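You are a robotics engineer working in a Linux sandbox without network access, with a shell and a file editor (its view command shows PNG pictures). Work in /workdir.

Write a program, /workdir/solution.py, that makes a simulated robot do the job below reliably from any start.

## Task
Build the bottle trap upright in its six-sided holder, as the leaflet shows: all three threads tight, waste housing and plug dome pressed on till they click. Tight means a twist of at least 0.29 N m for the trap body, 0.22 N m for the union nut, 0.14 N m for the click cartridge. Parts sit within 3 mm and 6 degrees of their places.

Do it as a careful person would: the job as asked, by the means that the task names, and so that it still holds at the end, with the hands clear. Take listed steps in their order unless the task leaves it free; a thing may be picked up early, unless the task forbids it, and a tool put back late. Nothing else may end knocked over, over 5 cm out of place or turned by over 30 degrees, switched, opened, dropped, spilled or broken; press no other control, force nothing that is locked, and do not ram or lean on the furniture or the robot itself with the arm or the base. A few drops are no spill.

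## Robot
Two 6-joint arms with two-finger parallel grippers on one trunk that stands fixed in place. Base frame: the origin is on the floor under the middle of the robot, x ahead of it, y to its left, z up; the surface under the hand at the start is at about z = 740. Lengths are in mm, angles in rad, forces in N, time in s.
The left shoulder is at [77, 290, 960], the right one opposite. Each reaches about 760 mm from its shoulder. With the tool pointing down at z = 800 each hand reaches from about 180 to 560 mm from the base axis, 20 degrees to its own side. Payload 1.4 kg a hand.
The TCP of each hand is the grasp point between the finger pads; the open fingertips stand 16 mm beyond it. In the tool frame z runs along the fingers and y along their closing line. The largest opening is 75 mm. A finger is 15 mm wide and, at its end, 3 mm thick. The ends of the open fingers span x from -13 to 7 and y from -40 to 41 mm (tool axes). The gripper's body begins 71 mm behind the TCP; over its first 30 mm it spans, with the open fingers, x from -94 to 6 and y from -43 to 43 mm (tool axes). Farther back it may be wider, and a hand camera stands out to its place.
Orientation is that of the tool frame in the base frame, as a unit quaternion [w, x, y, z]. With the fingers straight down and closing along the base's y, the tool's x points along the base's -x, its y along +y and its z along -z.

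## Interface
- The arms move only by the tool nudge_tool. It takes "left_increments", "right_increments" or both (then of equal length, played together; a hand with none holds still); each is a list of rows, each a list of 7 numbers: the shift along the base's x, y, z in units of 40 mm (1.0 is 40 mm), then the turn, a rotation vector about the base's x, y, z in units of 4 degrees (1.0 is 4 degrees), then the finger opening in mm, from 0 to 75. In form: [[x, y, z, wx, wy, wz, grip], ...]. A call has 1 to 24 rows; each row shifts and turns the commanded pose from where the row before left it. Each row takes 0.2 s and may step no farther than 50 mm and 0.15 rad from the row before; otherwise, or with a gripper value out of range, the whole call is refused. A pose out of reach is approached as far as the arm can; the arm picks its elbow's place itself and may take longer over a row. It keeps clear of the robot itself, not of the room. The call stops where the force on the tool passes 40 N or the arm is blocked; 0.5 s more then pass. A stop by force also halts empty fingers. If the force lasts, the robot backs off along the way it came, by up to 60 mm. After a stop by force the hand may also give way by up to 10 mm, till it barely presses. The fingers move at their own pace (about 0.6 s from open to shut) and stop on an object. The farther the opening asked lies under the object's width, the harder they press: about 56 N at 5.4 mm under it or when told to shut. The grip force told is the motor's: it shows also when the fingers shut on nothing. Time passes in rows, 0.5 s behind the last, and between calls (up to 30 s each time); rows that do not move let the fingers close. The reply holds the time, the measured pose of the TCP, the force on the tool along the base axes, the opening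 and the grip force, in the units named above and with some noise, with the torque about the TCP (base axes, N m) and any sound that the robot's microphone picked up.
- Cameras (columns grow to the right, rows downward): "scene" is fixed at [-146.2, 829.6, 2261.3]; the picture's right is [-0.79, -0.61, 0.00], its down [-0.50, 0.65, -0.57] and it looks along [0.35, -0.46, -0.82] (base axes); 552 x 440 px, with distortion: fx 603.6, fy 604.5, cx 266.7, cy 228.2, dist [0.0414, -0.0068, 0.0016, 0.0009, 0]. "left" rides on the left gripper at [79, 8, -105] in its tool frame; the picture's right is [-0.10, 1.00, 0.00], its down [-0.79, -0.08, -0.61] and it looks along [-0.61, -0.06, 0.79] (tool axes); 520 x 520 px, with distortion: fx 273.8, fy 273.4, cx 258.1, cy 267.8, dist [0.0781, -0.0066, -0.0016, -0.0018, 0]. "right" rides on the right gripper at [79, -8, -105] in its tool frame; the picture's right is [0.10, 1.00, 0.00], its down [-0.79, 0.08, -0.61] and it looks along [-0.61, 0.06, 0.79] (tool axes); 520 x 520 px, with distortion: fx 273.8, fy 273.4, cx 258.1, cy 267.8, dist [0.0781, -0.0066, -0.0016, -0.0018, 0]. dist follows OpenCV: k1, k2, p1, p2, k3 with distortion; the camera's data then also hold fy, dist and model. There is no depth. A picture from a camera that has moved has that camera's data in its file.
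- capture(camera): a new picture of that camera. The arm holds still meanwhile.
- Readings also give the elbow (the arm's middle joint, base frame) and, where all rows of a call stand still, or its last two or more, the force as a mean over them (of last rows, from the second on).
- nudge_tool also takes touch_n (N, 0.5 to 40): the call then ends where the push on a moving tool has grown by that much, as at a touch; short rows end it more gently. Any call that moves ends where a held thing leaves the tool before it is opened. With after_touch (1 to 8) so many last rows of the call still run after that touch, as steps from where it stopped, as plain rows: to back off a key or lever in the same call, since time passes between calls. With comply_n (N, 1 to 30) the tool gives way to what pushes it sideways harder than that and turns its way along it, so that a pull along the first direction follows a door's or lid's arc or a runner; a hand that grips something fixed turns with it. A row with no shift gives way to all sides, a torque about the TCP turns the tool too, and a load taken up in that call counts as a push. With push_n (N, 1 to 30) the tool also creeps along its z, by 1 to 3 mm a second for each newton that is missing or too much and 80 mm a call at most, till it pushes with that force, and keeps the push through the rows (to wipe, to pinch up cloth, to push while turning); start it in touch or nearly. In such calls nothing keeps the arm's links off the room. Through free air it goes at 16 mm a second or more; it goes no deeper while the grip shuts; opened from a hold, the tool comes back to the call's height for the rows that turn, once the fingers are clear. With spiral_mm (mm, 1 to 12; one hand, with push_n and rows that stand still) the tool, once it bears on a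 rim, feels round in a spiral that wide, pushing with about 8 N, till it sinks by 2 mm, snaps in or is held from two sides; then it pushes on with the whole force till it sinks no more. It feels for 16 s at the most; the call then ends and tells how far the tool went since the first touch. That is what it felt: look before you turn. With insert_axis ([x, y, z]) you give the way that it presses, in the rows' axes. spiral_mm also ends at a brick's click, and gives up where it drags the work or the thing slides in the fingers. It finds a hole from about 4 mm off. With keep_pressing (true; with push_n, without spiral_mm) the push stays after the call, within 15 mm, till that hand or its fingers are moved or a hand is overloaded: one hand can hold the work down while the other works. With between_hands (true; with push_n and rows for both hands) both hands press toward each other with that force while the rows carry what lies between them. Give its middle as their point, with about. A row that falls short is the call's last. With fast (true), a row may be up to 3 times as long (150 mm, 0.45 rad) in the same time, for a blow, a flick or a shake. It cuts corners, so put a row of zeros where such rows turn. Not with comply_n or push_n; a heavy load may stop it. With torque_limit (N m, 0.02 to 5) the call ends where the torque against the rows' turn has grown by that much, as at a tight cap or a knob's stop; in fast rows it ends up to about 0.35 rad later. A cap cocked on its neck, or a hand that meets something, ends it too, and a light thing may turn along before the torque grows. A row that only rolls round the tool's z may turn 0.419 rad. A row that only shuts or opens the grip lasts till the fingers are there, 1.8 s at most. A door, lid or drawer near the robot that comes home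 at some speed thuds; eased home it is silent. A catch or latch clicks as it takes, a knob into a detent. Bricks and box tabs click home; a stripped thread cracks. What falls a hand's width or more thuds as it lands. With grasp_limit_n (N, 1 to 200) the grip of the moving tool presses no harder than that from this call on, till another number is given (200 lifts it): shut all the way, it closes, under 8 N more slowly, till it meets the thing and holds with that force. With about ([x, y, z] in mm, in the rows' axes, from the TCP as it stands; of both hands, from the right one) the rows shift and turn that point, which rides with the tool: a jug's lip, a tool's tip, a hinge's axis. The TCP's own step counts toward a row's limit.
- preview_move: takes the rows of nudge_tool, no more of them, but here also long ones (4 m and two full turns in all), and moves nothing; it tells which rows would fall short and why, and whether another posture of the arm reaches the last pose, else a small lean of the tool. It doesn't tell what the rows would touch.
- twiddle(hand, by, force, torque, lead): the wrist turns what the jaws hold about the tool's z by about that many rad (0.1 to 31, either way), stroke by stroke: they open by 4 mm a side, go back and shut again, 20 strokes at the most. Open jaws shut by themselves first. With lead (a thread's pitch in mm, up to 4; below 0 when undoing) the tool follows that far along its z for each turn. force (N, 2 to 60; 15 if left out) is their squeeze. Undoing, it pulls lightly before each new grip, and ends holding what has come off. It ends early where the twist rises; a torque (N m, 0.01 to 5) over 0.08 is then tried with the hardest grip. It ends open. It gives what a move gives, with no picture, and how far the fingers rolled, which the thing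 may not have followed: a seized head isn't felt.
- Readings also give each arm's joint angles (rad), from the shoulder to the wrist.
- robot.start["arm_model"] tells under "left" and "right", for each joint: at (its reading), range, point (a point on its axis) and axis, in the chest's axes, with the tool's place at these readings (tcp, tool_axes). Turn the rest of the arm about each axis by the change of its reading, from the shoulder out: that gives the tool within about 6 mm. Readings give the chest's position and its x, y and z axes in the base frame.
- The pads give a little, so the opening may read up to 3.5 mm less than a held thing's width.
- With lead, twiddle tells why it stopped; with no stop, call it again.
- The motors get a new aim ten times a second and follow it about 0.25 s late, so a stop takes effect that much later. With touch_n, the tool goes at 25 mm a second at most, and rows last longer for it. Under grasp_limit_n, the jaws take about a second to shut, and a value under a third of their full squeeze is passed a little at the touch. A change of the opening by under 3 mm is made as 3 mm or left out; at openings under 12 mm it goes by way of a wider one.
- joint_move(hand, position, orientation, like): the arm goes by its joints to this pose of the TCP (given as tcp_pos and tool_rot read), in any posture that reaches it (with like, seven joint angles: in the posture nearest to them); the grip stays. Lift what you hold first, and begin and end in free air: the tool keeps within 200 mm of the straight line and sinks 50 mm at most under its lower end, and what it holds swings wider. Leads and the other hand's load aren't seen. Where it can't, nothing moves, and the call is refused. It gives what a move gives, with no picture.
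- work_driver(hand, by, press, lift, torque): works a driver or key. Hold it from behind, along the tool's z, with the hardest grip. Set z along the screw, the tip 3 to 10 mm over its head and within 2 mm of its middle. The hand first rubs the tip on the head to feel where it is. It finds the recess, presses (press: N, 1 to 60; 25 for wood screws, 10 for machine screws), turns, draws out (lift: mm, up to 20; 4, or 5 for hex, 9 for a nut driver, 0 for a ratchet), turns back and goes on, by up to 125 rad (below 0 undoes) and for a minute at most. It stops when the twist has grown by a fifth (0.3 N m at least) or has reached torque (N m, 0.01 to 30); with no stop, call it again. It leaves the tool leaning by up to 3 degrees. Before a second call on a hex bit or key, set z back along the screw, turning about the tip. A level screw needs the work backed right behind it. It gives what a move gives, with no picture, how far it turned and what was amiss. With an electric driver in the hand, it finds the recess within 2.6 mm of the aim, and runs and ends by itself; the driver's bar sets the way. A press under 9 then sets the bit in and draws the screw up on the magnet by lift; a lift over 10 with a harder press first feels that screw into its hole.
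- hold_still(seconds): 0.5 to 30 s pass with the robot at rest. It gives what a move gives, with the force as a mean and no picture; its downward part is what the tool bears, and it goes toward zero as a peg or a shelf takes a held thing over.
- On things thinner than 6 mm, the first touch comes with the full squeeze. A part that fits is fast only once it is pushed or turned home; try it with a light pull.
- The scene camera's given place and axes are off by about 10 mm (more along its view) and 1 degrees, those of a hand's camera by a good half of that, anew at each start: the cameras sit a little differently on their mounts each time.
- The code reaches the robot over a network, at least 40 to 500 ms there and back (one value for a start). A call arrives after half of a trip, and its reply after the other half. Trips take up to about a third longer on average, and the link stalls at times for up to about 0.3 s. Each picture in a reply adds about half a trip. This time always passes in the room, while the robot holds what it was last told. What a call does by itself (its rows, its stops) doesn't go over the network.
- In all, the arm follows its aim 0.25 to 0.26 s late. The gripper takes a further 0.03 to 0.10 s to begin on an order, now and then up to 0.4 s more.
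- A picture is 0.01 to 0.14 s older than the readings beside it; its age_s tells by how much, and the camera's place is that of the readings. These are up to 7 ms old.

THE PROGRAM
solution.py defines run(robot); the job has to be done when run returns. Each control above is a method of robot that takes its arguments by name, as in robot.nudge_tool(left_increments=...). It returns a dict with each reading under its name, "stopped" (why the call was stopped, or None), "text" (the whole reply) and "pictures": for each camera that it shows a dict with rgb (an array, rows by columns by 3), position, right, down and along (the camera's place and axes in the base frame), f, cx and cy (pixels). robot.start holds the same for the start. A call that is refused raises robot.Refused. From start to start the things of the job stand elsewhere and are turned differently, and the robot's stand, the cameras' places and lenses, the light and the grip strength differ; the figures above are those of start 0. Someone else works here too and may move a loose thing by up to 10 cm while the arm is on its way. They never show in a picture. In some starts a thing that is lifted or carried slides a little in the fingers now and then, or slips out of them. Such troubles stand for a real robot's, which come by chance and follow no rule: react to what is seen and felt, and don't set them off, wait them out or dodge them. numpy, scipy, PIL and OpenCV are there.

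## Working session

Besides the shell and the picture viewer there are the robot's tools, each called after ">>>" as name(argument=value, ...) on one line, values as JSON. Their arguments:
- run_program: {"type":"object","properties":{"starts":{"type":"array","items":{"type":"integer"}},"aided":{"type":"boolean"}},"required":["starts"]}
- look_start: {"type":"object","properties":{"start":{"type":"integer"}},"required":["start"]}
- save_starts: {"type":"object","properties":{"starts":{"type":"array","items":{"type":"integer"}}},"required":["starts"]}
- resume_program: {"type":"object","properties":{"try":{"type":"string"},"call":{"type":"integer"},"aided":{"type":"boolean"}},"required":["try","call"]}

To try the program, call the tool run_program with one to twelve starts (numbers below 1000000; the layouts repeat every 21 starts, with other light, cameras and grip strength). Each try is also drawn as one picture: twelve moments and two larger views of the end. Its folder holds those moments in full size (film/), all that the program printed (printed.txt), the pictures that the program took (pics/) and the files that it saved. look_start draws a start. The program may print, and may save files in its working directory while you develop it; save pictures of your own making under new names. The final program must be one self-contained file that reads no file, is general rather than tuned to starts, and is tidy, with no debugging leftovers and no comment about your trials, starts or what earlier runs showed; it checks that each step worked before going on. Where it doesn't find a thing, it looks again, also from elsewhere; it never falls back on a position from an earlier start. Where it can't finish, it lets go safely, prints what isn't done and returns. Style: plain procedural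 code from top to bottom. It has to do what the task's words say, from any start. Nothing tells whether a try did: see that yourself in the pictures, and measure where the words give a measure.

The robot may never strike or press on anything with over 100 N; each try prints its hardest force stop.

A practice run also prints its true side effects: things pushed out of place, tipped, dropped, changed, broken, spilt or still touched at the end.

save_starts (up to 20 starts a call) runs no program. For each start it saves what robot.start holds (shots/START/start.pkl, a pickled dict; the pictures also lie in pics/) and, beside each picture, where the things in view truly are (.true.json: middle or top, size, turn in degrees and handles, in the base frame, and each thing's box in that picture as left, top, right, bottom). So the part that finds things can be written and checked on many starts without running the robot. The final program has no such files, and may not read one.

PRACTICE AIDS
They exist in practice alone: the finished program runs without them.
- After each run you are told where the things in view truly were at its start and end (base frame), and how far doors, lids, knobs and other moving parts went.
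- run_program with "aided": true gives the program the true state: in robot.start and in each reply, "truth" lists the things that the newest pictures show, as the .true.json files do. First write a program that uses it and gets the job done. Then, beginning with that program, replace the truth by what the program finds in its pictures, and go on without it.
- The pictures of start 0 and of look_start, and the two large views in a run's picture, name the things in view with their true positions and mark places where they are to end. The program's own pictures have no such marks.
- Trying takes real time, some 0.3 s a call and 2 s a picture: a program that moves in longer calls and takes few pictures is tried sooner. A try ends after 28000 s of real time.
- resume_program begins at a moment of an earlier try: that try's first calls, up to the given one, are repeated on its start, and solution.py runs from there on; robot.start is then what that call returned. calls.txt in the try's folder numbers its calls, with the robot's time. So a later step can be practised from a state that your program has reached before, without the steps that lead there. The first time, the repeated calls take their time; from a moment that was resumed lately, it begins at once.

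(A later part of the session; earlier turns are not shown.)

```bash
cd /workdir/dev; cat src/40_see.py src/45_shapes.py src/46_parts.py
```

```text
# ---------------------------------------------------------------- pictures

# A shut finger in the tool frame: its outline as the hand's camera sees it, and convex pieces that cover it.
FINGER = np.array([[-43.1, 1.8, -28.8], [-18.4, 0.23, -0.3], [-4.4, 0.05, 14.8], [5.7, 0.23, 15.4],
                   [6.8, 2.47, 14.9], [6.8, 7.4, -12.3], [6.95, 22.5, -48.8]])
GRIPPER_PIECES = [np.vstack([FINGER[1:6], [[6.8, 0.6, -12.3], [-29, 0.9, -12.3]]]),
                  np.vstack([FINGER[[0, 5, 6]], [[6.8, 0.6, -12.3], [-29, 0.9, -12.3], [7, 25, -75], [7, 2, -75], [-75, 2, -60]]]),
                  np.array([[7, 25, -60], [7, -40, -60], [40, 25, -110], [40, -40, -110], [-80, 25, -60], [-80, -40, -60]])]
FINGERS, COVERED = 1, 2  # marks for what hides a pixel


def make_view(picture, hand=None):
    """A picture with its camera's true pose and the colour planes in which edges are sought."""
    u, _, vt = np.linalg.svd(np.array([picture["right"], picture["down"], picture["along"]], float).T)
    view = SimpleNamespace(lens=picture, rgb=picture["rgb"], hand=hand, pose=(np.array(picture["position"], float), u @ vt))
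    red, green, blue = np.moveaxis(16 * np.sqrt(view.rgb.astype(np.float32) + 4), 2, 0)
    planes = np.dstack([(red + green + blue) / 3, 1.5 * (red - green), 0.4 * (red + green) - 0.8 * blue])
    view.planes = cv2.GaussianBlur(planes, (0, 0), 0.6)
    view.hidden, view.edges = np.zeros(view.rgb.shape[:2], np.uint8), {}
    if hand:
        view.read = compose(view.pose, invert(mount(hand)))
        view.gap = S.gap[hand]
        locate_view(view)
    return view


def locate_view(view):
    view.tool = true_pose(view.hand, view.read)
    view.pose = compose(view.tool, mount(view.hand, S.errors[view.hand]))
    view.hidden = np.zeros_like(view.hidden)
    for piece, mark in zip(GRIPPER_PIECES, (FINGERS, FINGERS, COVERED)):
        for side in (1, -1):
            hide(view, place(view.tool, (piece + [0, view.gap / 2, 0]) * [1, side, 1]), mark)
    view.hidden = cv2.dilate(view.hidden, np.ones((5, 5), np.uint8))


def hide(view, corners, mark):
    """Marks the part of the picture that a convex thing covers."""
    between = (corners[:, None] + corners[None]).reshape(-1, 3) / 2
    uv = np.clip(pixels(view, between), -3000, 3000)
    cv2.fillConvexPoly(view.hidden, cv2.convexHull(np.round(uv).astype(np.int32)), mark)


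def look(camera):
    picture = S.robot.capture(camera=camera)["pictures"][camera]
    return make_view(picture, camera if camera in SIDE else None)


def lens_pixels(lens, points):
    depth = np.maximum(points[..., 2], 1e-3)
    x, y = points[..., 0] / depth, points[..., 1] / depth
    k1, k2, p1, p2 = lens.get("dist", [0] * 4)[:4]
    r2 = np.minimum(x * x + y * y, 4)
    k = 1 + k1 * r2 + k2 * r2 * r2
    return np.stack([lens["f"] * (x * k + 2 * p1 * x * y + p2 * (r2 + 2 * x * x)) + lens["cx"],
                     lens.get("fy", lens["f"]) * (y * k + p1 * (r2 + 2 * y * y) + 2 * p2 * x * y) + lens["cy"]], -1)


def pixels(view, points):
    return lens_pixels(view.lens, (np.asarray(points, float) - view.pose[0]) @ view.pose[1])


def rays(view, uv):
    lens = view.lens
    uv = np.asarray(uv, float)
    points = np.concatenate([(uv - [lens["cx"], lens["cy"]]) / lens["f"], np.ones(uv.shape[:-1] + (1,))], -1)
    for _ in range(12):
        points[..., :2] += 0.85 * (uv - lens_pixels(lens, points)) / lens["f"]
    return points @ view.pose[1].T


def sample(image, uv, blend=cv2.INTER_LINEAR):
    """The image at a grid or list of pixel places; zero outside."""
    uv = np.clip(uv, -9, 9999).astype(np.float32)
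    if uv.ndim == 2:
        return sample(image, uv[None], blend)[0]
    return cv2.remap(image, uv[..., 0], uv[..., 1], blend)


def in_sight(view, uv, between=False):
    """Which pixel places are in the picture and not hidden; the fingers don't hide what is between them."""
    height, width = view.hidden.shape
    within = (uv.min(-1) > 4) & (uv[..., 0] < width - 5) & (uv[..., 1] < height - 5)
    return within & (sample(view.hidden, uv, cv2.INTER_NEAREST) <= FINGERS * between)


def trace(view, outline, pose):
    """An outline's points that a picture shows: in space, in pixels, their normals, and if they lie between the fingers."""
    points, tangents = outline(place(invert(pose), view.pose[0]))
    points = np.vstack([place(pose, points), view.pose[0] - view.pose[1][:, 2]])
    between = np.abs((points - view.tool[0]) @ view.tool[1][:, 1]) < view.gap / 2 + 1 if view.hand else np.zeros(len(points), bool)
    uv = pixels(view, points)
    seen = in_sight(view, uv, between) & ((points - view.pose[0]) @ view.pose[1][:, 2] > 20)
    along = unit(pixels(view, points[seen] + 0.05 * tangents[seen[:-1]] @ pose[1].T) - uv[seen])
    return points[seen], uv[seen], along[:, ::-1] * [-1, 1], between[seen]


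def find_edges(view, uv, normals, reach, colour=None, between=np.zeros(1, bool)):
    """For each point, how far along its normal the best edge lies, and how clear that edge is."""
    steps = np.arange(-reach - 1.5, reach + 1.51, 0.5)
    lines = uv[:, None] + steps[None, :, None] * normals[:, None]
    along = (normals[:, ::-1] * [1, -1])[:, None]
    profile = sum(sample(view.planes, lines + k * along) for k in (-1, 0, 1)) / 3
    change = profile[:, 2:] - profile[:, :-2]
    slope = norm(change) if colour is None else np.maximum(change @ colour, 0)
    steps = steps[1:-1]
    middle = slope[:, 1:-1]
    peak = (middle >= slope[:, :-2]) & (middle > slope[:, 2:]) & in_sight(view, lines[:, 2:-2], between[:, None])
    merit = peak * np.minimum(middle, 25) ** 0.7 * np.exp(-0.5 * (steps[1:-1] / (0.6 * reach)) ** 2)
    best = merit.argmax(1) + 1
    a, b, c = (slope[np.arange(len(uv)), best + k] for k in (-1, 0, 1))
    found = merit.max(1) > 0
    offset = steps[best] + 0.25 * (a - c) / np.minimum(a - 2 * b + c, -1e-6)
    return np.where(found, offset, 0), found * np.clip((b - 1.5) / 8, 0, 1)


def edge_terms(view, outline, pose, reach, colour=None):
    """An outline's misses in a picture, their weights, and how a shift and turn of the pose changes them."""
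    points, uv, normals, between = trace(view, outline, pose)
    if not len(points):
        return np.zeros(0), np.zeros(0), np.zeros((0, 6))
    misses, weights = find_edges(view, uv, normals, reach, colour, between)
    shift = np.stack([((pixels(view, points + 0.05 * e) - uv) * normals).sum(1) / 0.05 for e in np.eye(3)], 1)
    return misses, weights, np.hstack([shift, np.cross(points - pose[0], shift)])


def fit_pose(views, outline, pose, spread, reaches=(6, 4, 3, 2, 1.5), colour=None, centre=None):
    """Moves a thing's pose till its outline lies on the pictures' edges.

    spread tells how far the pose may stray from centre (the first pose if left out): three shifts and
    three turns in the base axes, or their covariance. The fit's support is the share of the outline found.
    """
    centre = pose if centre is None else centre
    spread = np.asarray(spread, float)
    prior = np.diag(spread ** -2.0) if spread.ndim == 1 else np.linalg.inv(spread)
    for reach in reaches:
        misses, weights, J = (np.concatenate(t) for t in zip(*(edge_terms(v, outline, pose, reach, colour) for v in views)))
        strayed = np.r_[pose[0] - centre[0], turn_vector(pose[1] @ centre[1].T)]
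        step = np.zeros(6)
        for scale in (reach, reach / 2, reach / 3, reach / 4):
            trust = weights / (1 + ((misses - J @ step) / scale) ** 2) ** 2 / max(reach / 2.5, 0.7) ** 2
            information = J.T @ (J * trust[:, None])
            step = np.linalg.solve(information + prior, J.T @ (trust * misses) - prior @ strayed)
        pose = pose[0] + step[:3], turn(step[3:]) @ pose[1]
    hits = np.sqrt(weights) * np.exp(-0.5 * ((misses - J @ step) / 0.6) ** 2)
    return SimpleNamespace(pose=pose, information=information, count=len(hits), support=hits.sum() / max(len(hits), 1))


def edge_maps(view, blur):
    """How clear an edge there is at each pixel, for eight directions, stacked into one image; clutter counts against it."""
    if blur not in view.edges:
        gx, gy = (cv2.Sobel(view.planes, cv2.CV_32F, k, 1 - k, scale=1 / 8) for k in (1, 0))
        xx, xy, yy = (gx * gx).sum(2), (gx * gy).sum(2), (gy * gy).sum(2)
        angle = np.arctan2(2 * xy, xx - yy) / 2
        slope = np.sqrt(np.hypot(2 * xy, xx - yy))
        grid = np.dstack(np.meshgrid(*(np.arange(n, dtype=np.float32) for n in slope.shape[::-1])))
        across = np.dstack([np.cos(angle), np.sin(angle)])
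        crest = slope >= np.maximum(sample(slope, grid + across), sample(slope, grid - across))
        clear = crest * np.sqrt(np.clip((slope - 1.5) / 7, 0, 1))
        maps = [clear * np.cos(angle - k * np.pi / 8) ** 12 for k in range(8)]
        maps = [np.minimum(2.5 * blur * cv2.GaussianBlur(m, (0, 0), blur), 1) for m in np.float32(maps)]
        view.edges[blur] = np.vstack([m - 0.7 * cv2.blur(m, (21, 21)) for m in maps])
    return view.edges[blur]


def scan(view, outline, pose, shifts, blur=1.0):
    """For each shift of a thing, how much of its outline then lies on edges: the sum, and how many points show."""
    points, _, normals, between = trace(view, outline, pose)
    if not len(points):
        return np.zeros(len(shifts)), np.zeros(len(shifts))
    uv = pixels(view, np.float32(points[None] + shifts[:, None]))
    seen = in_sight(view, uv, between)
    uv[..., 1] += view.hidden.shape[0] * (np.round(np.arctan2(normals[:, 1], normals[:, 0]) * 8 / np.pi) % 8)
    return (sample(edge_maps(view, blur), uv) * seen).sum(1), seen.sum(1)


def peaks(scores, places, apart, count):
    """The indices of the best scores whose places lie apart."""
    scores, found = np.array(scores, float), []
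    while len(found) < count and scores.max() > -np.inf:
        found.append(scores.argmax())
        scores[norm(places - places[found[-1]]) < apart] = -np.inf
    return found


def locate(view, outline, pose, spread, within=5.0):
    """Finds a thing that lies within so many mm of a pose; spread is as for fit_pose."""
    sight = pose[0] - view.pose[0]
    step = max(1.4 * norm(sight) / view.lens["f"], within / 14)
    axes = swing(view.pose[1][:, 2], unit(sight)) @ view.pose[1]
    across = np.arange(-int(within / step), int(within / step) + 1) * step
    shifts = np.stack(np.meshgrid(across, across, np.array([-0.7, 0, 0.7]) * within), -1).reshape(-1, 3) @ axes.T
    spread = np.asarray(spread, float)
    covariance = np.diag(spread ** 2) if spread.ndim == 1 else spread
    total, count = scan(view, outline, pose, shifts)
    scores = total / max(count.max(), 1) - 0.01 * (shifts @ np.linalg.inv(covariance[:3, :3] + step ** 2 * np.eye(3)) * shifts).sum(1)
    fits = [fit_pose([view], outline, (pose[0] + shifts[k], pose[1]), spread, (4, 3, 2, 1.5, 1.5), centre=pose)
            for k in peaks(scores, shifts, 2.5 * step, 3)]
    return max(fits, key=lambda fit: fit.support)
# ---------------------------------------------------------------- turned shapes

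def turned(profile, pose=(np.zeros(3), np.eye(3))):
    """A solid of revolution from its profile: corners (radius, height, shows as a crease), counter-clockwise."""
    profile = np.array(profile, float)
    section = np.zeros((int(5 * profile[:, 1].max()) + 12, int(5 * profile[:, 0].max()) + 7), np.uint8)
    cv2.fillPoly(section, [np.round(80 * (profile[:, :2] + [0, 1])).astype(np.int32)], 1, shift=4)
    return SimpleNamespace(profile=profile, pose=pose, section=cv2.erode(section, np.ones((4, 4), np.uint8)))


def shifted(pieces, pose):
    return [SimpleNamespace(**{**vars(piece), "pose": compose(pose, piece.pose)}) for piece in pieces]


def inside(pieces, points):
    found = np.zeros(points.shape[:-1], bool)
    for piece in pieces:
        local = (points - piece.pose[0]) @ piece.pose[1]
        uv = 5 * np.stack([np.hypot(local[..., 0], local[..., 1]), local[..., 2] + 1], -1)
        found |= sample(piece.section, uv, cv2.INTER_NEAREST) > 0
    return found


def turned_edges(piece, eye, spacing):
    """Points and directions along the rims and flanks of a turned piece that may show from the eye."""
    eye = place(invert(piece.pose), eye)
    toward, far = bearing(eye), np.hypot(*eye[:2])
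    corners = piece.profile[:, :2]
    sides = np.roll(corners, -1, 0) - corners
    normals = unit(sides[:, ::-1] * [1, -1])
    points, tangents = [np.zeros((0, 3))], [np.zeros((0, 3))]
    for k, (radius, height, crease) in enumerate(piece.profile):
        if radius > 1:
            angles = np.linspace(-np.pi, np.pi, 2 * int(np.pi * radius / spacing) + 6, endpoint=False)
            sight = unit(np.c_[far * np.cos(angles) - radius, far * np.sin(angles), 0 * angles + eye[2] - height])[:, ::2]
            before, after = sight @ normals[k - 1], sight @ normals[k]
            rim = (before * after < 0) & (normals[k - 1] @ sides[k] < 0)
            shows = rim | (np.minimum(before, after) > 0.12) & bool(crease)
            ways = np.c_[np.cos(angles + toward), np.sin(angles + toward), 0 * angles][shows]
            points.append(radius * ways + [0, 0, height])
            tangents.append(np.cross(UP, ways) * np.where(before > 0, -1, 1)[shows, None])
        if normals[k, 0] > 0.05 and norm(sides[k]) > 2.5:
            cosine = (radius - normals[k, 1] * (eye[2] - height) / normals[k, 0]) / max(far, 1e-6)
            count = int(norm(sides[k]) / spacing) + 1
            for side in (1, -1) if abs(cosine) < 1 else ():
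                plane = np.array([level(toward + side * np.arccos(cosine)), UP])
                points.append((corners[k] + sides[k] * (np.arange(count)[:, None] + 0.5) / count) @ plane)
                tangents.append(np.tile(-side * unit(sides[k]) @ plane, (count, 1)))
    return place(piece.pose, np.vstack(points)), np.vstack(tangents) @ piece.pose[1].T
# ---------------------------------------------------------------- the parts, in the leaflet's order

def part(profile, grips, seat, squeeze):
    """grips: (width, height that the fingertips go down to); seat: its height in the finished trap; squeeze in N."""
    return SimpleNamespace(pieces=[turned(profile)], grips=grips, seat=seat, squeeze=squeeze,
                           height=max(corner[1] for corner in profile), radius=max(corner[0] for corner in profile))


PARTS = {
    "cup": part([(0, 0, 0), (22, 0, 0), (22, 14, 0), (28, 19, 0), (28, 44, 1), (24.45, 44, 0), (24.45, 57.3, 0), (23.5, 58, 0),
                 (21.25, 58, 1), (21.25, 15, 0), (0, 15, 0)], [(56, 24)], 6, 30),
    "seal": part([(25.35, 1, 0), (26.1, 0, 0), (29, 0, 0), (30, 1, 0), (30, 3, 0), (29, 4, 0), (26.1, 4, 0), (25.35, 3, 0)],
                 [(60, -4.5)], 50, 4),
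    "body": part([(26.1, 0, 1), (29.7, 0, 1), (29.7, 14, 0), (28.1, 14, 0), (28.1, 53, 1), (25, 56, 1), (20.5, 56, 0), (20.5, 70, 0),
                  (19.5, 72, 0), (17.65, 72, 1), (17.65, 20, 0), (26.1, 20, 0)], [(41, 58), (60, 9)], 53.5, 40),
    "tube": part([(14, 0, 0), (15.4, 0, 0), (16, 0.8, 0), (16, 99.2, 0), (15.4, 100, 0), (14, 100, 1)], [(32, 74)], 80, 30),
    "washer": part([(17.5, 0, 1), (19.1, 0, 1), (20.5, 8, 1), (16.4, 8, 1)], [(41, -2)], 125.5, 6),
    "nut": part([(21.5, 0, 0), (25.8, 0, 1), (25.8, 21, 0), (24, 24, 1), (16.7, 24, 1), (16.7, 21, 0), (21.5, 21, 0)], [(52, 5)], 113, 30),
    "housing": part([(16.5, 0, 0), (21.1, 0, 1), (21.1, 19.3, 0), (24.1, 22, 0), (24.1, 40, 0), (29, 40, 0), (29, 44, 1), (21.5, 44, 0),
                     (21.5, 47.6, 0), (20.3, 49, 0), (18.65, 49, 1), (18.65, 20, 0), (0, 20, 0), (0, 19, 0), (16.5, 19, 0)], [(58, 33)], 162, 30),
    "gasket": part([(22, 0, 0), (29, 0, 1), (29, 7, 0), (28, 8, 0), (22.8, 8, 0), (22, 7.2, 0)], [(58, 1.5)], 206, 6),
    "strainer": part([(4.5, 0, 0), (16.3, 0, 0), (17.85, 1.5, 0), (17.85, 18, 0), (30, 18, 0), (29.25, 20.2, 1), (18, 22, 1),
                      (15.6, 18, 1), (15.6, 2, 0), (4.5, 2, 0)], [(60, 11)], 196, 25),
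    "cartridge": part([(0, 0, 0), (3, 0, 0), (3.75, 1, 0), (3.75, 18, 0), (10.9, 18, 1), (10.9, 50, 1), (4.1, 50, 0), (4.1, 57.3, 0),
                       (3.3, 58, 0), (0, 58, 0)], [(22, 40), (22, 30)], 180, 30),
    "dome": part([(0, 0, 0), (15, 0, 0), (15, 6.5, 0), (29, 6.5, 0), (29, 13.6, 1), (22, 17.9, 0), (12, 20.8, 0), (0, 22, 0)],
                 [(58, 2.5)], 230, 25),
}
PARTS["body"].pieces.append(turned([(13.15, 20, 0), (15.8, 20, 0), (15.8, 47, 1), (13.15, 47, 1)], (np.array([0, 0, 35.0]), ry(np.pi / 2))))
CUP_FOOT = 45.0, 14.0  # across flats, height


def foot_edges(eye):
    """The edges of the cup's six-sided foot that face the eye."""
    corners = hexagon(CUP_FOOT[0])
    points, tangents = prism_edges(corners, 0, CUP_FOOT[1], eye, 3, rim_only=True)
    heights = np.arange(1.0, CUP_FOOT[1], 1.5)
    upright = np.array([[*corner, z] for corner in corners for z in heights])
    low = points[:, 2] < 1
    return np.vstack([points[low], upright]), np.vstack([tangents[low], np.tile(UP, (len(upright), 1))])


def part_outline(name, screens=(), spacing=3.0):
    """A part's outline, less what it and the screening pieces hide."""
    pieces = PARTS[name].pieces

    def solid(points):
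        found = inside([*pieces, *screens], points)
        if name == "cup":
            found |= (across_flats(points) < CUP_FOOT[0] - 0.6) & (np.abs(points[..., 2] - CUP_FOOT[1] / 2) < CUP_FOOT[1] / 2 - 0.2)
        return found

    def outline(eye):
        curves = [turned_edges(piece, eye, spacing) for piece in pieces]
        if name == "cup":
            above = curves[0][0][:, 2] > CUP_FOOT[1] + 0.5
            curves = [(curves[0][0][above], curves[0][1][above]), foot_edges(eye)]
        return unhidden(curves, eye, solid, 80)
    return outline
```

```bash
cd /workdir/dev; cat src/50_fixed.py src/55_world.py src/60_cal.py
```

```text
# ---------------------------------------------------------------- the holder and the rack

def rectangle(x0, x1, y0, y1):
    return np.array([[x0, y0], [x1, y0], [x1, y1], [x0, y1]], float)


def hexagon(flats):
    return np.array([level(k * np.pi / 3)[:2] for k in range(6)]) * flats / np.sqrt(3)


def across_flats(points):
    return 2 * np.abs(points[..., :2] @ np.array([level(np.pi / 6 + k * np.pi / 3)[:2] for k in range(3)]).T).max(-1)


def prism_edges(corners, low, high, eye, spacing=6.0, rim_only=False):
    """Points and directions along the level edges of a prism that show from the eye; clockwise corners make a hole."""
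    points, tangents = [], []
    for a, b in zip(corners, np.roll(corners, -1, 0)):
        way = np.r_[unit(b - a), 0]
        facing = np.cross(way, UP) @ unit(eye - np.r_[(a + b) / 2, high])
        if rim_only:
            heights = [low if facing > 0 else high]
        else:
            heights = [high] if facing < 0 else [low, high] if facing > 0.25 else []
        for z in heights:
            for u in np.linspace(0.08, 0.92, max(int(norm(b - a) / spacing), 2)):
                points.append([*(a + u * (b - a)), z])
                tangents.append(way)
    return np.reshape(points, (-1, 3)), np.reshape(tangents, (-1, 3))


def circle_edges(centre, radius, count):
    ways = np.array([level(a) for a in np.arange(count) * 2 * np.pi / count])
    return centre + radius * ways, np.cross(UP, ways)


def unhidden(curves, eye, solid, length):
    """Joins curves and keeps the points from which the way to the eye misses the solid."""
    points, tangents = (np.concatenate(c) for c in zip(*curves))
    ways = points[:, None] + np.arange(1.2, length, 1.2)[None, :, None] * unit(eye - points)[:, None]
    free = ~solid(ways).any(1)
    return points[free], tangents[free]


def holder_solid(points):
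    flats = across_flats(points)
    return (flats > 46.3) & (flats < 72) & (points[..., 2] > 6) & (points[..., 2] < 18)


def holder_rim(eye):
    return unhidden([prism_edges(rectangle(-50, 50, -70, 70), 0.9, 6.2, eye, rim_only=True)], eye, holder_solid, 50)


def holder_outline(eye):
    curves = [prism_edges(rectangle(-49.9, 49.9, -70, 70), 0.9, 6.2, eye, 9), prism_edges(hexagon(72.2), 6.2, 19, eye),
              prism_edges(hexagon(45.8)[::-1], 6.2, 19, eye)]
    curves += [circle_edges([*c, 6.6], 3.3, 8) for c in rectangle(-38, 38, -58, 58)]
    return unhidden(curves, eye, holder_solid, 50)


def bush_solid(points):
    return (norm(points[..., :2] - BUSH[:2]) < 13) & (points[..., 2] < BUSH[2] - 0.5)


def rack_rim(eye):
    return unhidden([prism_edges(rectangle(-40, 40, -120, 120), 0.9, 6.2, eye, rim_only=True)], eye, bush_solid, 60)


def rack_outline(eye):
    curves = [prism_edges(rectangle(-39.8, 39.8, -120.1, 120.1), 0.9, 6.2, eye, 9)]
    curves += [prism_edges(rectangle(x - 3, x + 3, -75.2, 110.3), 14, 14, eye, 9, True) for x in (-9, 9)]
    curves += [circle_edges([30.8 * s, 110 * s, 6.6], 3.3, 8) for s in (1, -1)]
    curves += [circle_edges(BUSH, 13, 14), circle_edges(BUSH, 4.2, 8)]
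    return unhidden(curves, eye, bush_solid, 60)


def wood_and_table(view):
    """For each pixel, +1 where it looks like wood and -1 where it looks like the table."""
    light, redness, yellowness = np.moveaxis(cv2.GaussianBlur(view.planes, (0, 0), 0.8), 2, 0)
    wood = (redness > 0.13 * light) & (yellowness > 0.13 * light)
    table = redness < -0.05 * light
    return (wood.astype(np.float32) - table) * (view.hidden == 0)


def find_plates(views, plates, near, within, yaws):
    """The best place on the table for a set of wooden plates (middle, half size), and how well it matches."""
    cell = 5.0
    span = cell * (max((norm(np.array(middle)) + norm(np.array(half))) // cell for middle, half in plates) + 6)
    grid = np.arange(-within - span, within + span + 1, cell)
    points = np.stack(np.broadcast_arrays(near[0] + grid[:, None], near[1] + grid[None], TABLE + 6), -1)
    plan = np.clip(sum(sample(wood_and_table(v), pixels(v, points)) for v in views), -1, 1)
    offsets = np.stack(np.meshgrid(*[np.arange(-span, span + 1, cell)] * 2, indexing="ij"), -1)
    best = -1.0, None
    for yaw in yaws:
        beyond = np.min([(np.abs(offsets @ rz(yaw)[:2, :2] - middle) - half).max(-1) for middle, half in plates], 0)
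        inside, around = beyond < -3, (beyond > 4) & (beyond < 22)
        pattern = (inside / inside.sum() - around / around.sum()).astype(np.float32) / 2
        _, match, _, (j, i) = cv2.minMaxLoc(cv2.matchTemplate(plan, pattern, cv2.TM_CCORR))
        if match > best[0]:
            best = match, (np.array([near[0] - within + cell * i, near[1] - within + cell * j, TABLE]), rz(yaw))
    return best


def find_workplace(views):
    """Finds holder and rack roughly; tells how well they match."""
    plates = [([0, 0], PLATES["holder"][0]), (RACK_FROM_HOLDER[:2], PLATES["rack"][0])]
    match, pose = find_plates(views, plates, [450, 0], 550, np.arange(-120, 121, 3) * DEG)
    S.first_guess = pose
    S.fixed = {"holder": pose, "rack": (place(pose, RACK_FROM_HOLDER), pose[1]), "leaflet": (place(pose, [175, 0, 0]), pose[1])}
    return match


def sight_plate(view, name, within):
    """The holder's or rack's pose as this picture shows it, or None."""
    half, rim, outline = PLATES[name]
    pose = S.fixed[name]
    if within > 10:
        yaws = bearing(pose[1][:, 0]) + np.arange(-9, 10, 3) * DEG
        match, pose = find_plates([view], [([0, 0], half)], pose[0], within, yaws)
        if match < 0.4:
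            return None
    spread = [25] * 3 + [4 * DEG] * 3
    fit = fit_pose([view], rim, pose, spread, (14, 10, 7, 5, 3, 2)[0 if within > 10 else 2:], np.array([0, -0.8, -0.6]))
    fit = fit_pose([view], outline, fit.pose, spread, (3, 2, 1.5, 1.5), centre=pose)
    return fit if fit.support > 0.5 and fit.count > 60 else None


PLATES = {"holder": ([50, 70], holder_rim, holder_outline), "rack": ([40, 120], rack_rim, rack_outline)}
RACK_FROM_HOLDER = np.array([-55.0, -250.0, 0.0])
BUSH = np.array([0.0, -102.2, 27.1])
# ---------------------------------------------------------------- what stands on the table

FIXED_BLOCKS = {"holder": [([0, 0, 3], [50, 70, 3.5]), ([0, 0, 10], [41, 36, 9])],
                "rack": [([0, 0, 3], [40, 120, 3.5]), ([0, 17.5, 10], [12, 93, 4]), ([0, -102, 14], [13, 13, 13])]}
LEAFLET_LEAN = 0.35


def part_blocks(name, pose):
    """Cylinders that cover a part."""
    blocks = []
    for piece in shifted(PARTS[name].pieces, pose):
        for (r0, z0, _), (r1, z1, _) in zip(piece.profile, np.roll(piece.profile, -1, 0)):
            if z1 > z0 + 1.5:
                blocks.append(((place(piece.pose, [0, 0, (z0 + z1) / 2]), piece.pose[1]), [max(r0, r1)] * 2 + [(z1 - z0) / 2], True))
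    return blocks


def obstacles(but=()):
    """Blocks that cover everything the arms could hit, but for the named things."""
    blocks = [((np.array([0, 0, 885.0]), np.eye(3)), [145, 420, 20], False)]
    for name, pose in S.fixed.items():
        if name == "leaflet":
            blocks.append((compose(pose, ([57, 0, 130], ry(LEAFLET_LEAN))), [10, 215, 145], False))
        elif name not in but:
            blocks += [((place(pose, middle), pose[1]), half, False) for middle, half in FIXED_BLOCKS[name]]
    for name, pose in S.places.items():
        if name not in but:
            blocks += part_blocks(name, pose)
    return blocks


def part_balls(name, pose):
    """Balls that roughly cover a part."""
    balls = []
    for (middle, axes), (radius, _, half), _ in part_blocks(name, pose):
        size = min(radius, max(half, 4))
        rim = [(radius - size) * level(a) for a in np.arange(8) * np.pi / 4]
        balls += [[*(middle + axes @ (at + [0, 0, z])), size] for at in rim for z in {size - half, 0, half - size} if z == 0 or half > size]
    return np.array(balls)
# ---------------------------------------------------------------- learning the arms' errors

# The holder's place and turn, the rack's against it, and how each seems to lean in pictures.
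WORLD_SPREAD = np.r_[40, 40, 4 * DEG, 2, 2, 0.3 * DEG, [0.7 * DEG] * 4]


def begin(robot):
    S.robot, S.read, S.gap, S.fixed, S.places, S.sightings, S.mounts = robot, {}, {}, {}, {}, [], {}
    note(robot.start)
    S.command = dict(S.read)
    S.grip = {hand: 75.0 for hand in SIDE}
    S.load = {hand: np.zeros((0, 4)) for hand in SIDE}
    S.errors = {hand: ERROR_USUAL.copy() for hand in SIDE}
    S.world = np.zeros(len(WORLD_SPREAD))


def measure_mount(views):
    """Finds how a hand's camera sits on its mount from the fingers' outline in its pictures."""
    hand = views[0].hand
    lens, points, tangents = mount(hand), [], []
    for side in (1, -1):
        corners = (FINGER + [0, views[0].gap / 2, 0]) * [1, side, 1] - lens[0]
        for a, b, count in zip(corners, corners[1:], (8, 8, 4, 2, 10, 12)):
            points += [a + (b - a) * (k + 0.5) / count for k in range(count)]
            tangents += [side * unit(a - b)] * count
    bare = [SimpleNamespace(lens=v.lens, planes=v.planes, hidden=0 * v.hidden, hand=None, pose=(np.zeros(3), lens[1])) for v in views]
    fit = fit_pose(bare, lambda eye: (np.array(points), np.array(tangents)), (np.zeros(3), np.eye(3)), [12] * 3 + [DEG] * 3,
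                   (30, 22, 15, 10, 7, 5, 3, 2, 1.5), np.array([1.0, 0, 0]))
    if fit.support > 0.7:
        error = -np.r_[fit.pose[0], turn_vector(fit.pose[1])]
        S.mounts[hand] = error, whitener(fit.information / len(views), 0.1, 0.03 * DEG)
        if not S.sightings:
            S.errors[hand][MOUNT] = error


def whitener(information, shift_floor, turn_floor):
    """The matrix that scales a pose's misses by how well a fit has told them."""
    spread = 2 * np.linalg.inv(information + np.diag([1e-3] * 3 + [1] * 3)) + np.diag([shift_floor ** 2] * 3 + [turn_floor ** 2] * 3)
    return np.linalg.cholesky(np.linalg.inv(spread)).T


def plate_poses(world):
    holder = S.first_guess[0] + [*world[:2], 0], rz(world[2]) @ S.first_guess[1]
    return {"holder": holder, "rack": compose(holder, (RACK_FROM_HOLDER + [*world[3:5], 0], rz(world[5])))}


def sighting_misses(hand, values):
    """How far the plates, as a hand has seen them, lie from where these errors and this world would put them."""
    errors, world = values[:len(ERROR_USUAL)], values[len(ERROR_USUAL):]
    plates, lens = plate_poses(world), mount(hand, errors)
    leans = {"holder": turn([*world[6:8], 0]), "rack": turn([*world[8:10], 0])}
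    misses = [S.mounts[hand][1] @ (errors[MOUNT] - S.mounts[hand][0])] if hand in S.mounts else [np.zeros(6)]
    for seen in S.sightings:
        if seen.hand == hand:
            at, R = plates[seen.name]
            lens_pose = compose(real_pose(hand, seen.q, errors, seen.torques), lens)
            at, R = compose(seen.lens_pose, compose(invert(lens_pose), (at, leans[seen.name] @ R)))
            misses.append(seen.scale @ np.r_[at - seen.pose[0], cv2.Rodrigues(R @ seen.pose[1].T)[0][:, 0]])
    return np.concatenate(misses)


def update_errors():
    """One robust least-squares step for both arms' errors and the plates' places."""
    count = len(ERROR_USUAL)
    spread = np.r_[ERROR_SPREAD, ERROR_SPREAD, WORLD_SPREAD]
    usual = np.r_[ERROR_USUAL, ERROR_USUAL, 0 * WORLD_SPREAD]
    values = np.r_[S.errors["left"], S.errors["right"], S.world]
    misses, slopes = [], []
    for k, hand in enumerate(SIDE):
        own = np.r_[k * count:(k + 1) * count, 2 * count:len(values)]
        misses.append(sighting_misses(hand, values[own]))
        slopes.append(np.zeros((len(misses[-1]), len(values))))
        for column, nudge in zip(own, 1e-3 * np.diag(spread[own])):
            slopes[-1][:, column] = (sighting_misses(hand, values[own] + nudge) - misses[-1]) / 1e-3
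    misses, J = np.concatenate(misses), np.vstack(slopes)
    trust = np.ones(len(misses))
    for _ in range(5):
        step = -np.linalg.solve(J.T @ (J * trust[:, None]) + np.eye(len(values)), J.T @ (trust * misses) + (values - usual) / spread)
        trust = np.repeat(1 / (1 + ((misses + J @ step).reshape(-1, 6) ** 2).sum(1) / 25), 6)
    values = values + step * spread
    S.errors = {"left": values[:count], "right": values[count:2 * count]}
    S.world = values[2 * count:]
    S.fixed.update(plate_poses(S.world))


def learn_from(view):
    """Adds what a hand's picture shows of holder and rack to what is known of the arm."""
    known = sum(seen.hand == view.hand for seen in S.sightings)
    q = inverse(view.hand, view.read, loose=True)
    count = len(S.sightings)
    for name in PLATES:
        fit = sight_plate(view, name, 90 if known < 2 else 40 if known < 8 else 10)
        if fit:
            S.sightings.append(SimpleNamespace(hand=view.hand, name=name, q=q, torques=weight_torques(view.hand, q), lens_pose=view.pose,
                                               pose=fit.pose, scale=whitener(fit.information, 0.3, 0.3 * DEG)))
    if len(S.sightings) > count:
        update_errors()
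        locate_view(view)


def viewpoint(hand, target, R, distance, spot=(0.0, -0.4)):
    """The tool's pose from which the target shows at a spot of the picture's free half."""
    lens, axes = mount(hand, S.errors[hand])
    return target - distance * R @ axes @ unit(np.array([*spot, 1])) - R @ lens, R


def calibrate(hand, count=12):
    """Looks at holder and rack from many postures; gives the pictures."""
    random, postures, views = np.random.default_rng(1), [], []
    for k in range(count):
        choices, room = [], room_for(hand)
        for _ in range(600):
            target = S.fixed["holder" if random.random() < 0.8 else "rack"][0]
            R = tool(bearing(target - shoulder(hand)) + random.uniform(-1.3, 1.3), random.uniform(-0.4, 1.0)) @ rz(random.normal() * 0.3)
            pose = viewpoint(hand, target, R, random.uniform(210, 420), (random.uniform(-0.3, 0.3), random.uniform(-0.55, -0.35)))
            if slack(hand, pose) > 0.1 and pose[0][2] > TABLE + (200 if k < 2 else 160) and room(pose) > 45:
                q = inverse(hand, pose)
                choices.append((min([norm(q - seen) for seen in postures], default=-norm(q - inverse(hand, aim(hand), True))), q, pose))
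            if len(choices) > 25:
                break
        choices.sort(key=lambda choice: choice[0])
        if choices:
            _, q, pose = choices[len(choices) // 3 if 0 < k < 3 else -1]
            postures.append(q)
            travel(hand, pose)
            views.append(look(hand))
            if k < 2:
                measure_mount(views)
                locate_view(views[-1])
            learn_from(views[-1])
    measure_mount(views)
    update_errors()
    return views
```

```bash
cd /workdir/dev; cat src/70_grasp.py src/75_handle.py xcommon.py e4.py dbg.py ms.py g1.py
```

```text
# ---------------------------------------------------------------- choosing grasps

PAD = np.array([1.0, 0.0, 8.0])  # the point of the finger pads that is put on a part's axis


def grasp(name, zone, heading, tilt):
    """The tool's pose in a part's frame."""
    R = tool(heading, tilt)
    dip = max((R @ (PAD - corner))[2] for corner in FINGER[2:5] * [1, 0, 1])
    return np.array([0, 0, PARTS[name].grips[zone][1] + dip]) - R @ PAD, R


def opening_for(name, zone):
    return min(PARTS[name].grips[zone][0] + 18, 75)


def standing(pose):
    return pose[1][2, 2] > 0.9


def backed(pose, distance=50.0):
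    """The pose from which the hand comes in to this one."""
    return pose[0] - distance * unit(pose[1][:, 2] - 0.4 * UP), pose[1]


def grasps(name, pose):
    """Ways to hold a part that rests at this pose: (zone, heading, tilt) in its own frame."""
    if standing(pose):
        headings = np.arange(0, 360, 15) * DEG
        return [(0, heading, tilt * DEG) for heading in headings for tilt in (0, 12, 22, 30, 37, 43, 48, 52, 56, 61)]
    below = bearing(-pose[1][2])
    return [(zone, below + slope * DEG + (tilt < 0) * np.pi, tilt * DEG) for zone in range(len(PARTS[name].grips))
            for slope in (0, -12, 12, -24, 24) for tilt in (*range(38, 143, 8), *range(-142, -37, 8))]


def merit(hand, pose, balls, nearest, least=0.8):
    """How comfortably a hand gets to a pose and away again; zero where it can't."""
    ease = min(slack(hand, pose), 0.3)
    if ease < 0.03 or slack(hand, backed(pose)) < 0.03:
        return 0.0
    room = min(nearest(arm_balls(hand, at, balls)) for at in (pose, backed(pose, 20), backed(pose)))
    return 0.0 if room < least else ease ** 0.5 * min(room, 6) ** 0.3 * (1.3 - abs(pose[1][2, 1]))


def pick_options(name, pose):
    """The grasps that can be made on a resting part: (merit, hand, (zone, heading, tilt))."""
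    nearest, itself = surroundings(obstacles([name])), surroundings(part_blocks(name, (np.zeros(3), np.eye(3))), False)
    options = []
    for hand in SIDE:
        for zone, (width, _) in enumerate(PARTS[name].grips):
            balls, shut = hand_balls(hand, opening_for(name, zone)), hand_balls(hand, width + 3)
            for way in (way for way in grasps(name, pose) if way[0] == zone):
                hold = grasp(name, *way)
                worth = merit(hand, compose(pose, hold), balls, nearest)
                if worth and itself(np.c_[place(hold, shut[:, :3]), shut[:, 3]]) > 0:
                    options.append((worth, hand, way))
    return options


def seat_pose(name, yaw=0.0, above=0.0):
    return compose(S.fixed["holder"], ([0, 0, PARTS[name].seat + above], rz(yaw)))


def seat_options(name, hand, way, nearest):
    """The best turn about the upright for bringing a part in this grasp to its seat: (merit, yaw)."""
    zone, heading, tilt = way
    hold, balls = grasp(name, *way), hand_balls(hand, PARTS[name].grips[zone][0] + 10)
    outward = bearing(S.fixed["holder"][0] - shoulder(hand)) - bearing(S.fixed["holder"][1][:, 0]) - heading
    yaws = np.arange(6) * 60 * DEG if name == "cup" else outward + np.array([0, -20, 20, -45, 45, -70, 70]) * DEG
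    best = 0.0, 0.0
    for yaw in yaws:
        worth = merit(hand, compose(seat_pose(name, yaw), hold), balls, nearest)
        if worth and slack(hand, compose(seat_pose(name, yaw, rise(name) + 25), hold)) > 0.05:
            best = max(best, (worth * (1.2 + np.cos(yaw - outward)), yaw))
    return best


def rise(name):
    """How far above its seat a part is clear of those before it."""
    before = list(PARTS)[:list(PARTS).index(name)]
    return max([19] + [PARTS[other].seat + PARTS[other].height for other in before]) - PARTS[name].seat


def plan_direct(name, pose):
    """The best way to take a part from its place straight to its seat: (merit, hand, way, yaw), or None."""
    nearest = surroundings(obstacles([name, "holder"] if name == "cup" else [name]))
    seats, plans = {}, []
    for worth, hand, way in pick_options(name, pose):
        if way[0] == 0 and -50 * DEG < way[2] < 92 * DEG:
            key = hand, way[2], round(wrap(way[1], 60 * DEG), 2) if name == "cup" else 0
            if key not in seats:
                seats[key] = way[1], *seat_options(name, hand, way, nearest)
            heading, at_seat, yaw = seats[key]
            lean = 1 - 0.6 * abs(way[2] - 30 * DEG)
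            straight = 2 + np.cos(bearing(compose(pose, grasp(name, *way))[1][:, 1]) - bearing(pose[0] - shoulder(hand)) - np.pi / 2)
            plans.append((worth * at_seat * lean * straight, hand, way, yaw + heading - way[1]))
    best = max(plans, default=None)
    return best if best and best[0] > 0 else None
# ---------------------------------------------------------------- taking and bringing parts

def spread_in(axes, shifts, turns):
    """The covariance of a pose that may stray by so much along and about some axes."""
    both = np.kron(np.eye(2), axes)
    return both @ np.diag(np.r_[shifts, np.array(turns) * DEG] ** 2) @ both.T


def settle(hand, goal, within=0.4, tries=4):
    """Corrects the command till the readings say that the tool is at the goal."""
    for _ in range(tries):
        at, R = here(hand)
        if norm(goal[0] - at) < within:
            break
        command = aim(hand)
        follow(hand, [(command[0] + 0.8 * (goal[0] - at), turn(0.5 * turn_vector(goal[1] @ R.T)) @ command[1])])


def see_resting(view, name, pose, within):
    """Finds a part on the table near a pose."""
    free = name in ("cup", "body", "cartridge")
    turns = [0.3, 0.3, 8 if free else 0.01] if standing(pose) else [3, 3, 8]
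    starts = [(pose[0], pose[1] @ rz(a * DEG)) for a in ((0, -20, 20, -10, 10, 30) if name == "cup" and within > 4 else (0,))]
    fits = [locate(view, part_outline(name), start, spread_in(np.eye(3), [within, within, 3], turns), within) for start in starts]
    return max(fits, key=lambda fit: fit.support)


def see_held(view, name, within=3.0):
    """Finds a part between the fingers; gives the fit in the base frame."""
    pose = compose(view.tool, S.hold[view.hand])
    spread = spread_in(view.tool[1], [within, 0.3, within], [0.3, within, 0.3])
    return locate(view, part_outline(name), pose, spread, within)


def tower_outline(names, screens=()):
    """The outline of the top of what is built, in the holder's frame."""
    poses = {name: compose(invert(S.fixed["holder"]), S.places[name]) for name in S.built}

    def outline(eye):
        curves = []
        for name in names:
            others = [*screens, *(piece for other in poses if other != name for piece in shifted(PARTS[other].pieces, poses[other]))]
            points, tangents = part_outline(name, shifted(others, invert(poses[name])))(place(invert(poses[name]), eye))
            curves.append((place(poses[name], points), tangents @ poses[name][1].T))
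        return unhidden(curves, eye, holder_solid, 40)
    return outline


def see_tower(view, held=None, pose=None, within=5.0):
    """Finds the holder's frame by the top of what is built, past a part that is held at a pose."""
    holder = S.fixed["holder"]
    screens = shifted(PARTS[held].pieces, compose(invert(holder), pose)) if held else []
    if S.built:
        outline = tower_outline(S.built[-3:], screens)
    else:
        def outline(eye):
            return unhidden([holder_outline(eye)], eye, lambda points: inside(screens, points), 120)
    top = np.array([0, 0, max([19] + [S.places[name][0][2] - TABLE + PARTS[name].height for name in S.built])])

    def about_top(eye):
        points, tangents = outline(eye + top)
        return points - top, tangents
    fit = locate(view, about_top, (place(holder, top), holder[1]), [4, 4, 3, 0.5 * DEG, 0.5 * DEG, (0.01 if S.built else 1) * DEG], within)
    fit.holder = fit.pose[0] - holder[1] @ top, holder[1] @ rz(bearing(holder[1].T @ fit.pose[1][:, 0]))
    return fit
import pickle, time
SHORT={'trap cup':'cup','cup seal':'seal','trap body':'body','dip tube':'tube','cone washer':'washer','union nut':'nut','waste housing':'housing','basin gasket':'gasket','waste strainer':'strainer','click cartridge':'cartridge','plug dome':'dome'}
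TRUTH={}
class Spy:
    def __init__(s,r): s.r=r; s.start=r.start; s.take(r.start)
    def take(s,reply):
        for t in reply.get('truth') or []:
            if t['name'] in SHORT: TRUTH[SHORT[t['name']]]=t
        return reply
    def __getattr__(s,n): return lambda **k: s.take(getattr(s.r,n)(**k))
def truth_places():
    for n,t in TRUTH.items():
        S.places[n]=(np.array([*t['centre'][:2],max(t['foot_top_z'][0],740) if n!='cartridge' else 715.]),np.eye(3))
def save_state(f='state.pkl',**more):
    pickle.dump(({k:v for k,v in vars(S).items() if k not in('robot',)},TRUTH,more),open(f,'wb'))
def truth_pose(n,t):
    c=np.array(t['centre'],float); R=rz(t['yaw']*DEG)
    if t['tilt']>45:
        if n=='body': R=R@rx(np.pi/2+.04)@rz(-0.25); return c-R@[8.5,0,36]+[0,0,0],R
        R=R@rx(np.pi/2); return c-R@[0,0,29],R
    if n=='cup': R=R@rz(np.pi/6)
    return np.array([*c[:2],t['foot_top_z'][0]]),R
def truth_places(shift=np.zeros(3)):
    for n,t in TRUTH.items(): p=truth_pose(n,t); S.places[n]=(p[0]+shift,p[1])
np.set_printoptions(precision=2,suppress=True,linewidth=170)
exec(open('/workdir/dev/dbg.py').read())
SHOTS=[]
_locate=locate
def locate(view,outline,pose,spread,within=5.0):
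    f=_locate(view,outline,pose,spread,within)
    P=trace(view,outline,f.pose)[0]
    if not hasattr(view,'marks'): view.marks=[]; SHOTS.append((view,len(SHOTS)))
    view.marks.append((f.support,P)); return f
def dump_shots():
    for v,k in SHOTS:
        M=[m for m in v.marks if len(m[1])]
        if len(M)>3: M=[max(M,key=lambda m:m[0])]
        if not M: cv2.imwrite('s%03d.png'%k,v.rgb[...,::-1]); continue
        P=np.vstack([m[1] for m in M]); c=(P.min(0)+P.max(0))/2
        im=crop_draw(v,c,max(norm(P-c).max()*1.1,35),[m[1] for m in M],size=400)
        cv2.putText(im,'%d %s '%(k,v.hand[0])+' '.join('%.2f'%m[0] for m in M),(3,14),0,.5,(255,255,0),1); cv2.imwrite('s%03d.png'%k,im[...,::-1])
def report(tag,hand):
    r=S.reply; print('%-10s'%tag,'t%.0f'%r['time'],'at',here(hand)[0],'lag',aim(hand)[0]-here(hand)[0],turn_vector(aim(hand)[1]@here(hand)[1].T)/DEG,'F',r[hand+'_contact_force'],'T',r[hand+'_torque'],'gap',r[hand+'_finger_gap'],r[hand+'_grasp_force'],r['stopped'] or '',extra_text(r))
def extra_text(r): return ' | '.join(l for l in r['text'].split('\n') if not l.startswith(('left_','right_','time','chest')) and l.strip())
def resume(robot,run,f='state.pkl'):
    d,T,more=pickle.load(open(f'/workdir/runs/{run}/{f}','rb')); vars(S).update(d); TRUTH.update(T); S.robot=Spy(robot); note(robot.start); return more
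def start_aided(robot):
    begin(Spy(robot)); S.built=[]; S.hold={}; truth_places()
    for h in SIDE: park(h)
    find_workplace([look('scene')]); truth_places()
    for h in SIDE: calibrate(h); park(h)
    c=np.array(TRUTH['seal']['centre']); truth_places(); print('holder',S.fixed['holder'][0],[S.errors[h][:6]/DEG for h in SIDE])
def x_pick(name,within=14):
    for attempt in range(3):
        _,hand,way,yaw=plan_direct(name,S.places[name]); print('==',name,hand,way[0],np.array(way[1:])/DEG,yaw/DEG)
        hold=grasp(name,*way); pose=S.places[name]
        S.grip[hand]=opening_for(name,way[0]); travel(hand,backed(compose(pose,hold)))
        v=look(hand); f=see_resting(v,name,pose,within); print('seen',f.support,f.count,f.pose[0]-pose[0],turn_vector(f.pose[1]@pose[1].T)/DEG)
        if f.support>0.45: break
        S.places[name]=truth_pose(name,TRUTH[name]); shift_by(hand,[0,0,20])
    pose=f.pose; goal=compose(pose,hold); go_straight(hand,backed(goal,30)); go_straight(hand,goal,10); report('at part',hand); settle(hand,goal); report('settled',hand)
    v=look(hand); f=see_resting(v,name,pose,3); print('seen',f.support,f.count,f.pose[0]-pose[0],turn_vector(f.pose[1]@pose[1].T)/DEG)
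    goal=(compose(f.pose,hold)[0],goal[1]); settle(hand,goal,0.7); report('settled',hand)
    at=here(hand); S.hold[hand]=compose(invert(at),f.pose); print('hold err',S.hold[hand][0]-invert(hold)[0])
    S.hold[hand]=(S.hold[hand][0]*[1,0,1],invert(hold)[1])
    set_grip(hand,0,grasp_limit_n=PARTS[name].squeeze); report('closed',hand)
    del S.places[name]; shift_by(hand,[0,0,15],8); go_straight(hand,backed(aim(hand),40)); report('lifted',hand)
    v=look(hand); f=see_held(v,name); h=compose(invert(v.tool),f.pose); print('held',f.support,f.count,h[0]-S.hold[hand][0],turn_vector(h[1]@S.hold[hand][1].T)/DEG); S.hold[hand]=h
    S.load[hand]=part_balls(name,h)
    return hand,way,yaw
def x_hover(name,hand,yaw,gap=9):
    above=rise(name)+gap; goal=compose(seat_pose(name,yaw,above),invert(S.hold[hand]))
    travel(hand,(goal[0]+[0,0,14],goal[1])); go_straight(hand,goal,5); report('hover',hand)
    for k in range(2):
        v=look(hand); f=see_held(v,name); h=compose(invert(v.tool),f.pose); print('held',f.support,f.count,h[0]-S.hold[hand][0],turn_vector(h[1]@S.hold[hand][1].T)/DEG); S.hold[hand]=h
        t=see_tower(v,name,f.pose); print('tower',t.support,t.count,t.holder[0]-S.fixed['holder'][0],turn_vector(t.pose[1]@S.fixed['holder'][1].T)/DEG,'sd',np.sqrt(np.diag(np.linalg.inv(t.information+np.diag([.01]*3+[1e4]*3))))[:3])
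        seat=compose(compose(t.holder,([0,0,PARTS[name].seat],rz(yaw))),invert(h))
        goal=(seat[0]+[0,0,above-3*(k+1)],seat[1]); go_straight(hand,goal,3); report('moved',hand); settle(hand,goal); report('settled',hand)
    return seat,above-6
def x_descend(hand,seat,above,lead,over=3):
    while above>-over:
        above-=2 if above>lead-6 else 4
        c=aim(hand); e=(seat[0]-here(hand)[0])*[1,1,0]*(0.7 if above>lead-3 else 0)
        follow(hand,[(np.r_[(c[0]+e)[:2],seat[0][2]+above],c[1])]); print('%5.1f'%above,'off',here(hand)[0]-seat[0],end=' '); report('down',hand)
        if here(hand)[0][2]-aim(hand)[0][2]>7: break
def x_release(name,hand,way,yaw):
    go_straight(hand,here(hand)); set_grip(hand,opening_for(name,way[0])); S.load[hand]=np.zeros((0,4)); S.places[name]=seat_pose(name,yaw); S.built.append(name)
    go_straight(hand,backed(aim(hand)),10); v=look(hand); t=see_tower(v); print('after',t.support,t.holder[0]-S.fixed['holder'][0],TRUTH[name])
def run(robot):
    try:
        start_aided(robot)
        for name in ('cup','seal'):
            hand,way,yaw=x_pick(name); seat,above=x_hover(name,hand,yaw); x_descend(hand,seat,above,rise(name)); x_release(name,hand,way,yaw)
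        park(hand); save_state()
    finally: dump_shots()
import pickle
np.set_printoptions(precision=2,suppress=True,linewidth=170)
def montage(ims,n,f):
    H=max(i.shape[0] for i in ims);W=max(i.shape[1] for i in ims)
    M=np.zeros((H*((len(ims)+n-1)//n),W*n,3),np.uint8)
    for j,im in enumerate(ims): M[(j//n)*H:(j//n)*H+im.shape[0],(j%n)*W:(j%n)*W+im.shape[1]]=im
    cv2.imwrite(f,M[...,::-1])
def draw(view,Ps,box=None,z=3,size=None,pad=12,gamma=1,cols=((255,0,255),(0,255,255),(255,255,0))):
    if not isinstance(Ps,list): Ps=[Ps]
    im=view.rgb; uvs=[pixels(view,P) for P in Ps]; uv=np.concatenate(uvs)
    if gamma!=1: im=(255*(im/255.)**gamma).astype(np.uint8)
    if box is None: box=np.clip(np.r_[uv.min(0)-pad,uv.max(0)+pad].astype(int),0,max(im.shape))
    box=np.array(box)
    if box[2]-box[0]<4 or box[3]-box[1]<4: box=np.array([0,0,520,520])
    if size: z=size/max(box[2]-box[0],box[3]-box[1])
    out=cv2.resize(im[box[1]:box[3],box[0]:box[2]],None,fx=z,fy=z,interpolation=cv2.INTER_CUBIC)
    for k,uv in enumerate(uvs):
        for u in np.clip(uv,-999,999): cv2.circle(out,tuple(int(v) for v in ((u-box[:2]+0.5)*z-0.5)*16),13,cols[k%len(cols)],-1,cv2.LINE_AA,4)
    return out
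def outl(view,outline,pose): return place(pose,outline(place(invert(pose),view.pose[0]))[0])
class FakeRobot:
    def __init__(s,st): s.start=st
def load_start(i): return pickle.load(open(f'/workdir/shots/{i}/start.pkl','rb'))
def truth_of(i):
    import json; T={}
    for j in (i%21,i%21+21):
        for c in ('scene','left','right'):
            try:
                for t in json.load(open(f'/workdir/shots/{j}/pics/000_{c}.true.json'))['things']: T[t['name']]=t
            except FileNotFoundError: pass
    return T
def load_state(run):
    d,T,more=pickle.load(open(f'/workdir/runs/{run}/state.pkl','rb')); vars(S).update(d); return T,more
def crop(view,c,r,size=380,gamma=1,upright=True):
    """picture around a 3D point, turned so that up is up"""
    uv=pixels(view,c); k=r*view.lens['f']/((c-view.pose[0])@view.pose[1][:,2])
    d=pixels(view,c+[0,0,1.])-uv; a=np.degrees(np.arctan2(d[0],-d[1])) if upright else 0
    M=cv2.getRotationMatrix2D(tuple(map(float,uv)),a,size/2/k); M[:,2]+=size/2-uv
    im=view.rgb if gamma==1 else (255*(view.rgb/255.)**gamma).astype(np.uint8)
    return cv2.warpAffine(im,M,(size,size),flags=cv2.INTER_CUBIC),M
def crop_draw(view,c,r,Ps,size=380,gamma=1,cols=((255,0,255),(0,255,255),(255,255,0))):
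    im,M=crop(view,c,r,size,gamma)
    for k,P in enumerate(Ps):
        if len(P):
            for u in np.clip(pixels(view,P)@M[:,:2].T+M[:,2],-999,999): cv2.circle(im,tuple(int(x) for x in u*16),12,cols[k%len(cols)],-1,cv2.LINE_AA,4)
    return im
import sys,glob,cv2,numpy as np
fs=[f for r in sys.argv[1].split(',') for f in sorted(glob.glob(f'/workdir/runs/{r}/s[0-9]*.png'))[slice(*map(int,sys.argv[2:4])) if len(sys.argv)>3 else slice(None)]]
ims=[cv2.resize(cv2.imread(f),(380,380),interpolation=cv2.INTER_AREA) for f in fs][:20]; n=4
while len(ims)%n: ims.append(0*ims[0])
cv2.imwrite('/workdir/dev/a.png',np.vstack([np.hstack(ims[i:i+n]) for i in range(0,len(ims),n)]))
exec(open('dv.py').read()); exec(open('xcommon.py').read())
H={**{k:(520,100,0) for k in (2,4,9,10,11,14,15,19)},7:(520,50,0),**{k:(520,0,0) for k in (0,1,12,17)},6:(520,-50,0),8:(520,-100,0),18:(520,-100,0),5:(520,-300,0),13:(570,-150,0),**{k:(514.2,-228.6,-45) for k in (3,16,20)}}
def setup(i):
    begin(FakeRobot(load_start(i))); TRUTH.clear(); TRUTH.update({SHORT[k]:t for k,t in truth_of(i).items() if k in SHORT}); truth_places()
    P=(np.array([*H[i][:2],740.]),rz(H[i][2]*DEG)); S.fixed={'holder':P,'rack':(place(P,RACK_FROM_HOLDER),P[1]),'leaflet':(place(P,[200,0,0]),P[1])}
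if __name__=='__main__':
  for i in range(21):
    setup(i); out=[]; t=time.time()
    for n in PARTS:
        if n not in S.places: continue
        p=plan_direct(n,S.places[n])
        out.append('%s:%s%d'%(n[:4],p[1][0],round(p[2][2]/DEG)) if p else '%s:--(%d)'%(n[:4].upper(),len(pick_options(n,S.places[n]))))
        S.places[n]=seat_pose(n,-np.pi/2)
    print(i,*out,'%.1fs'%(time.time()-t))
```

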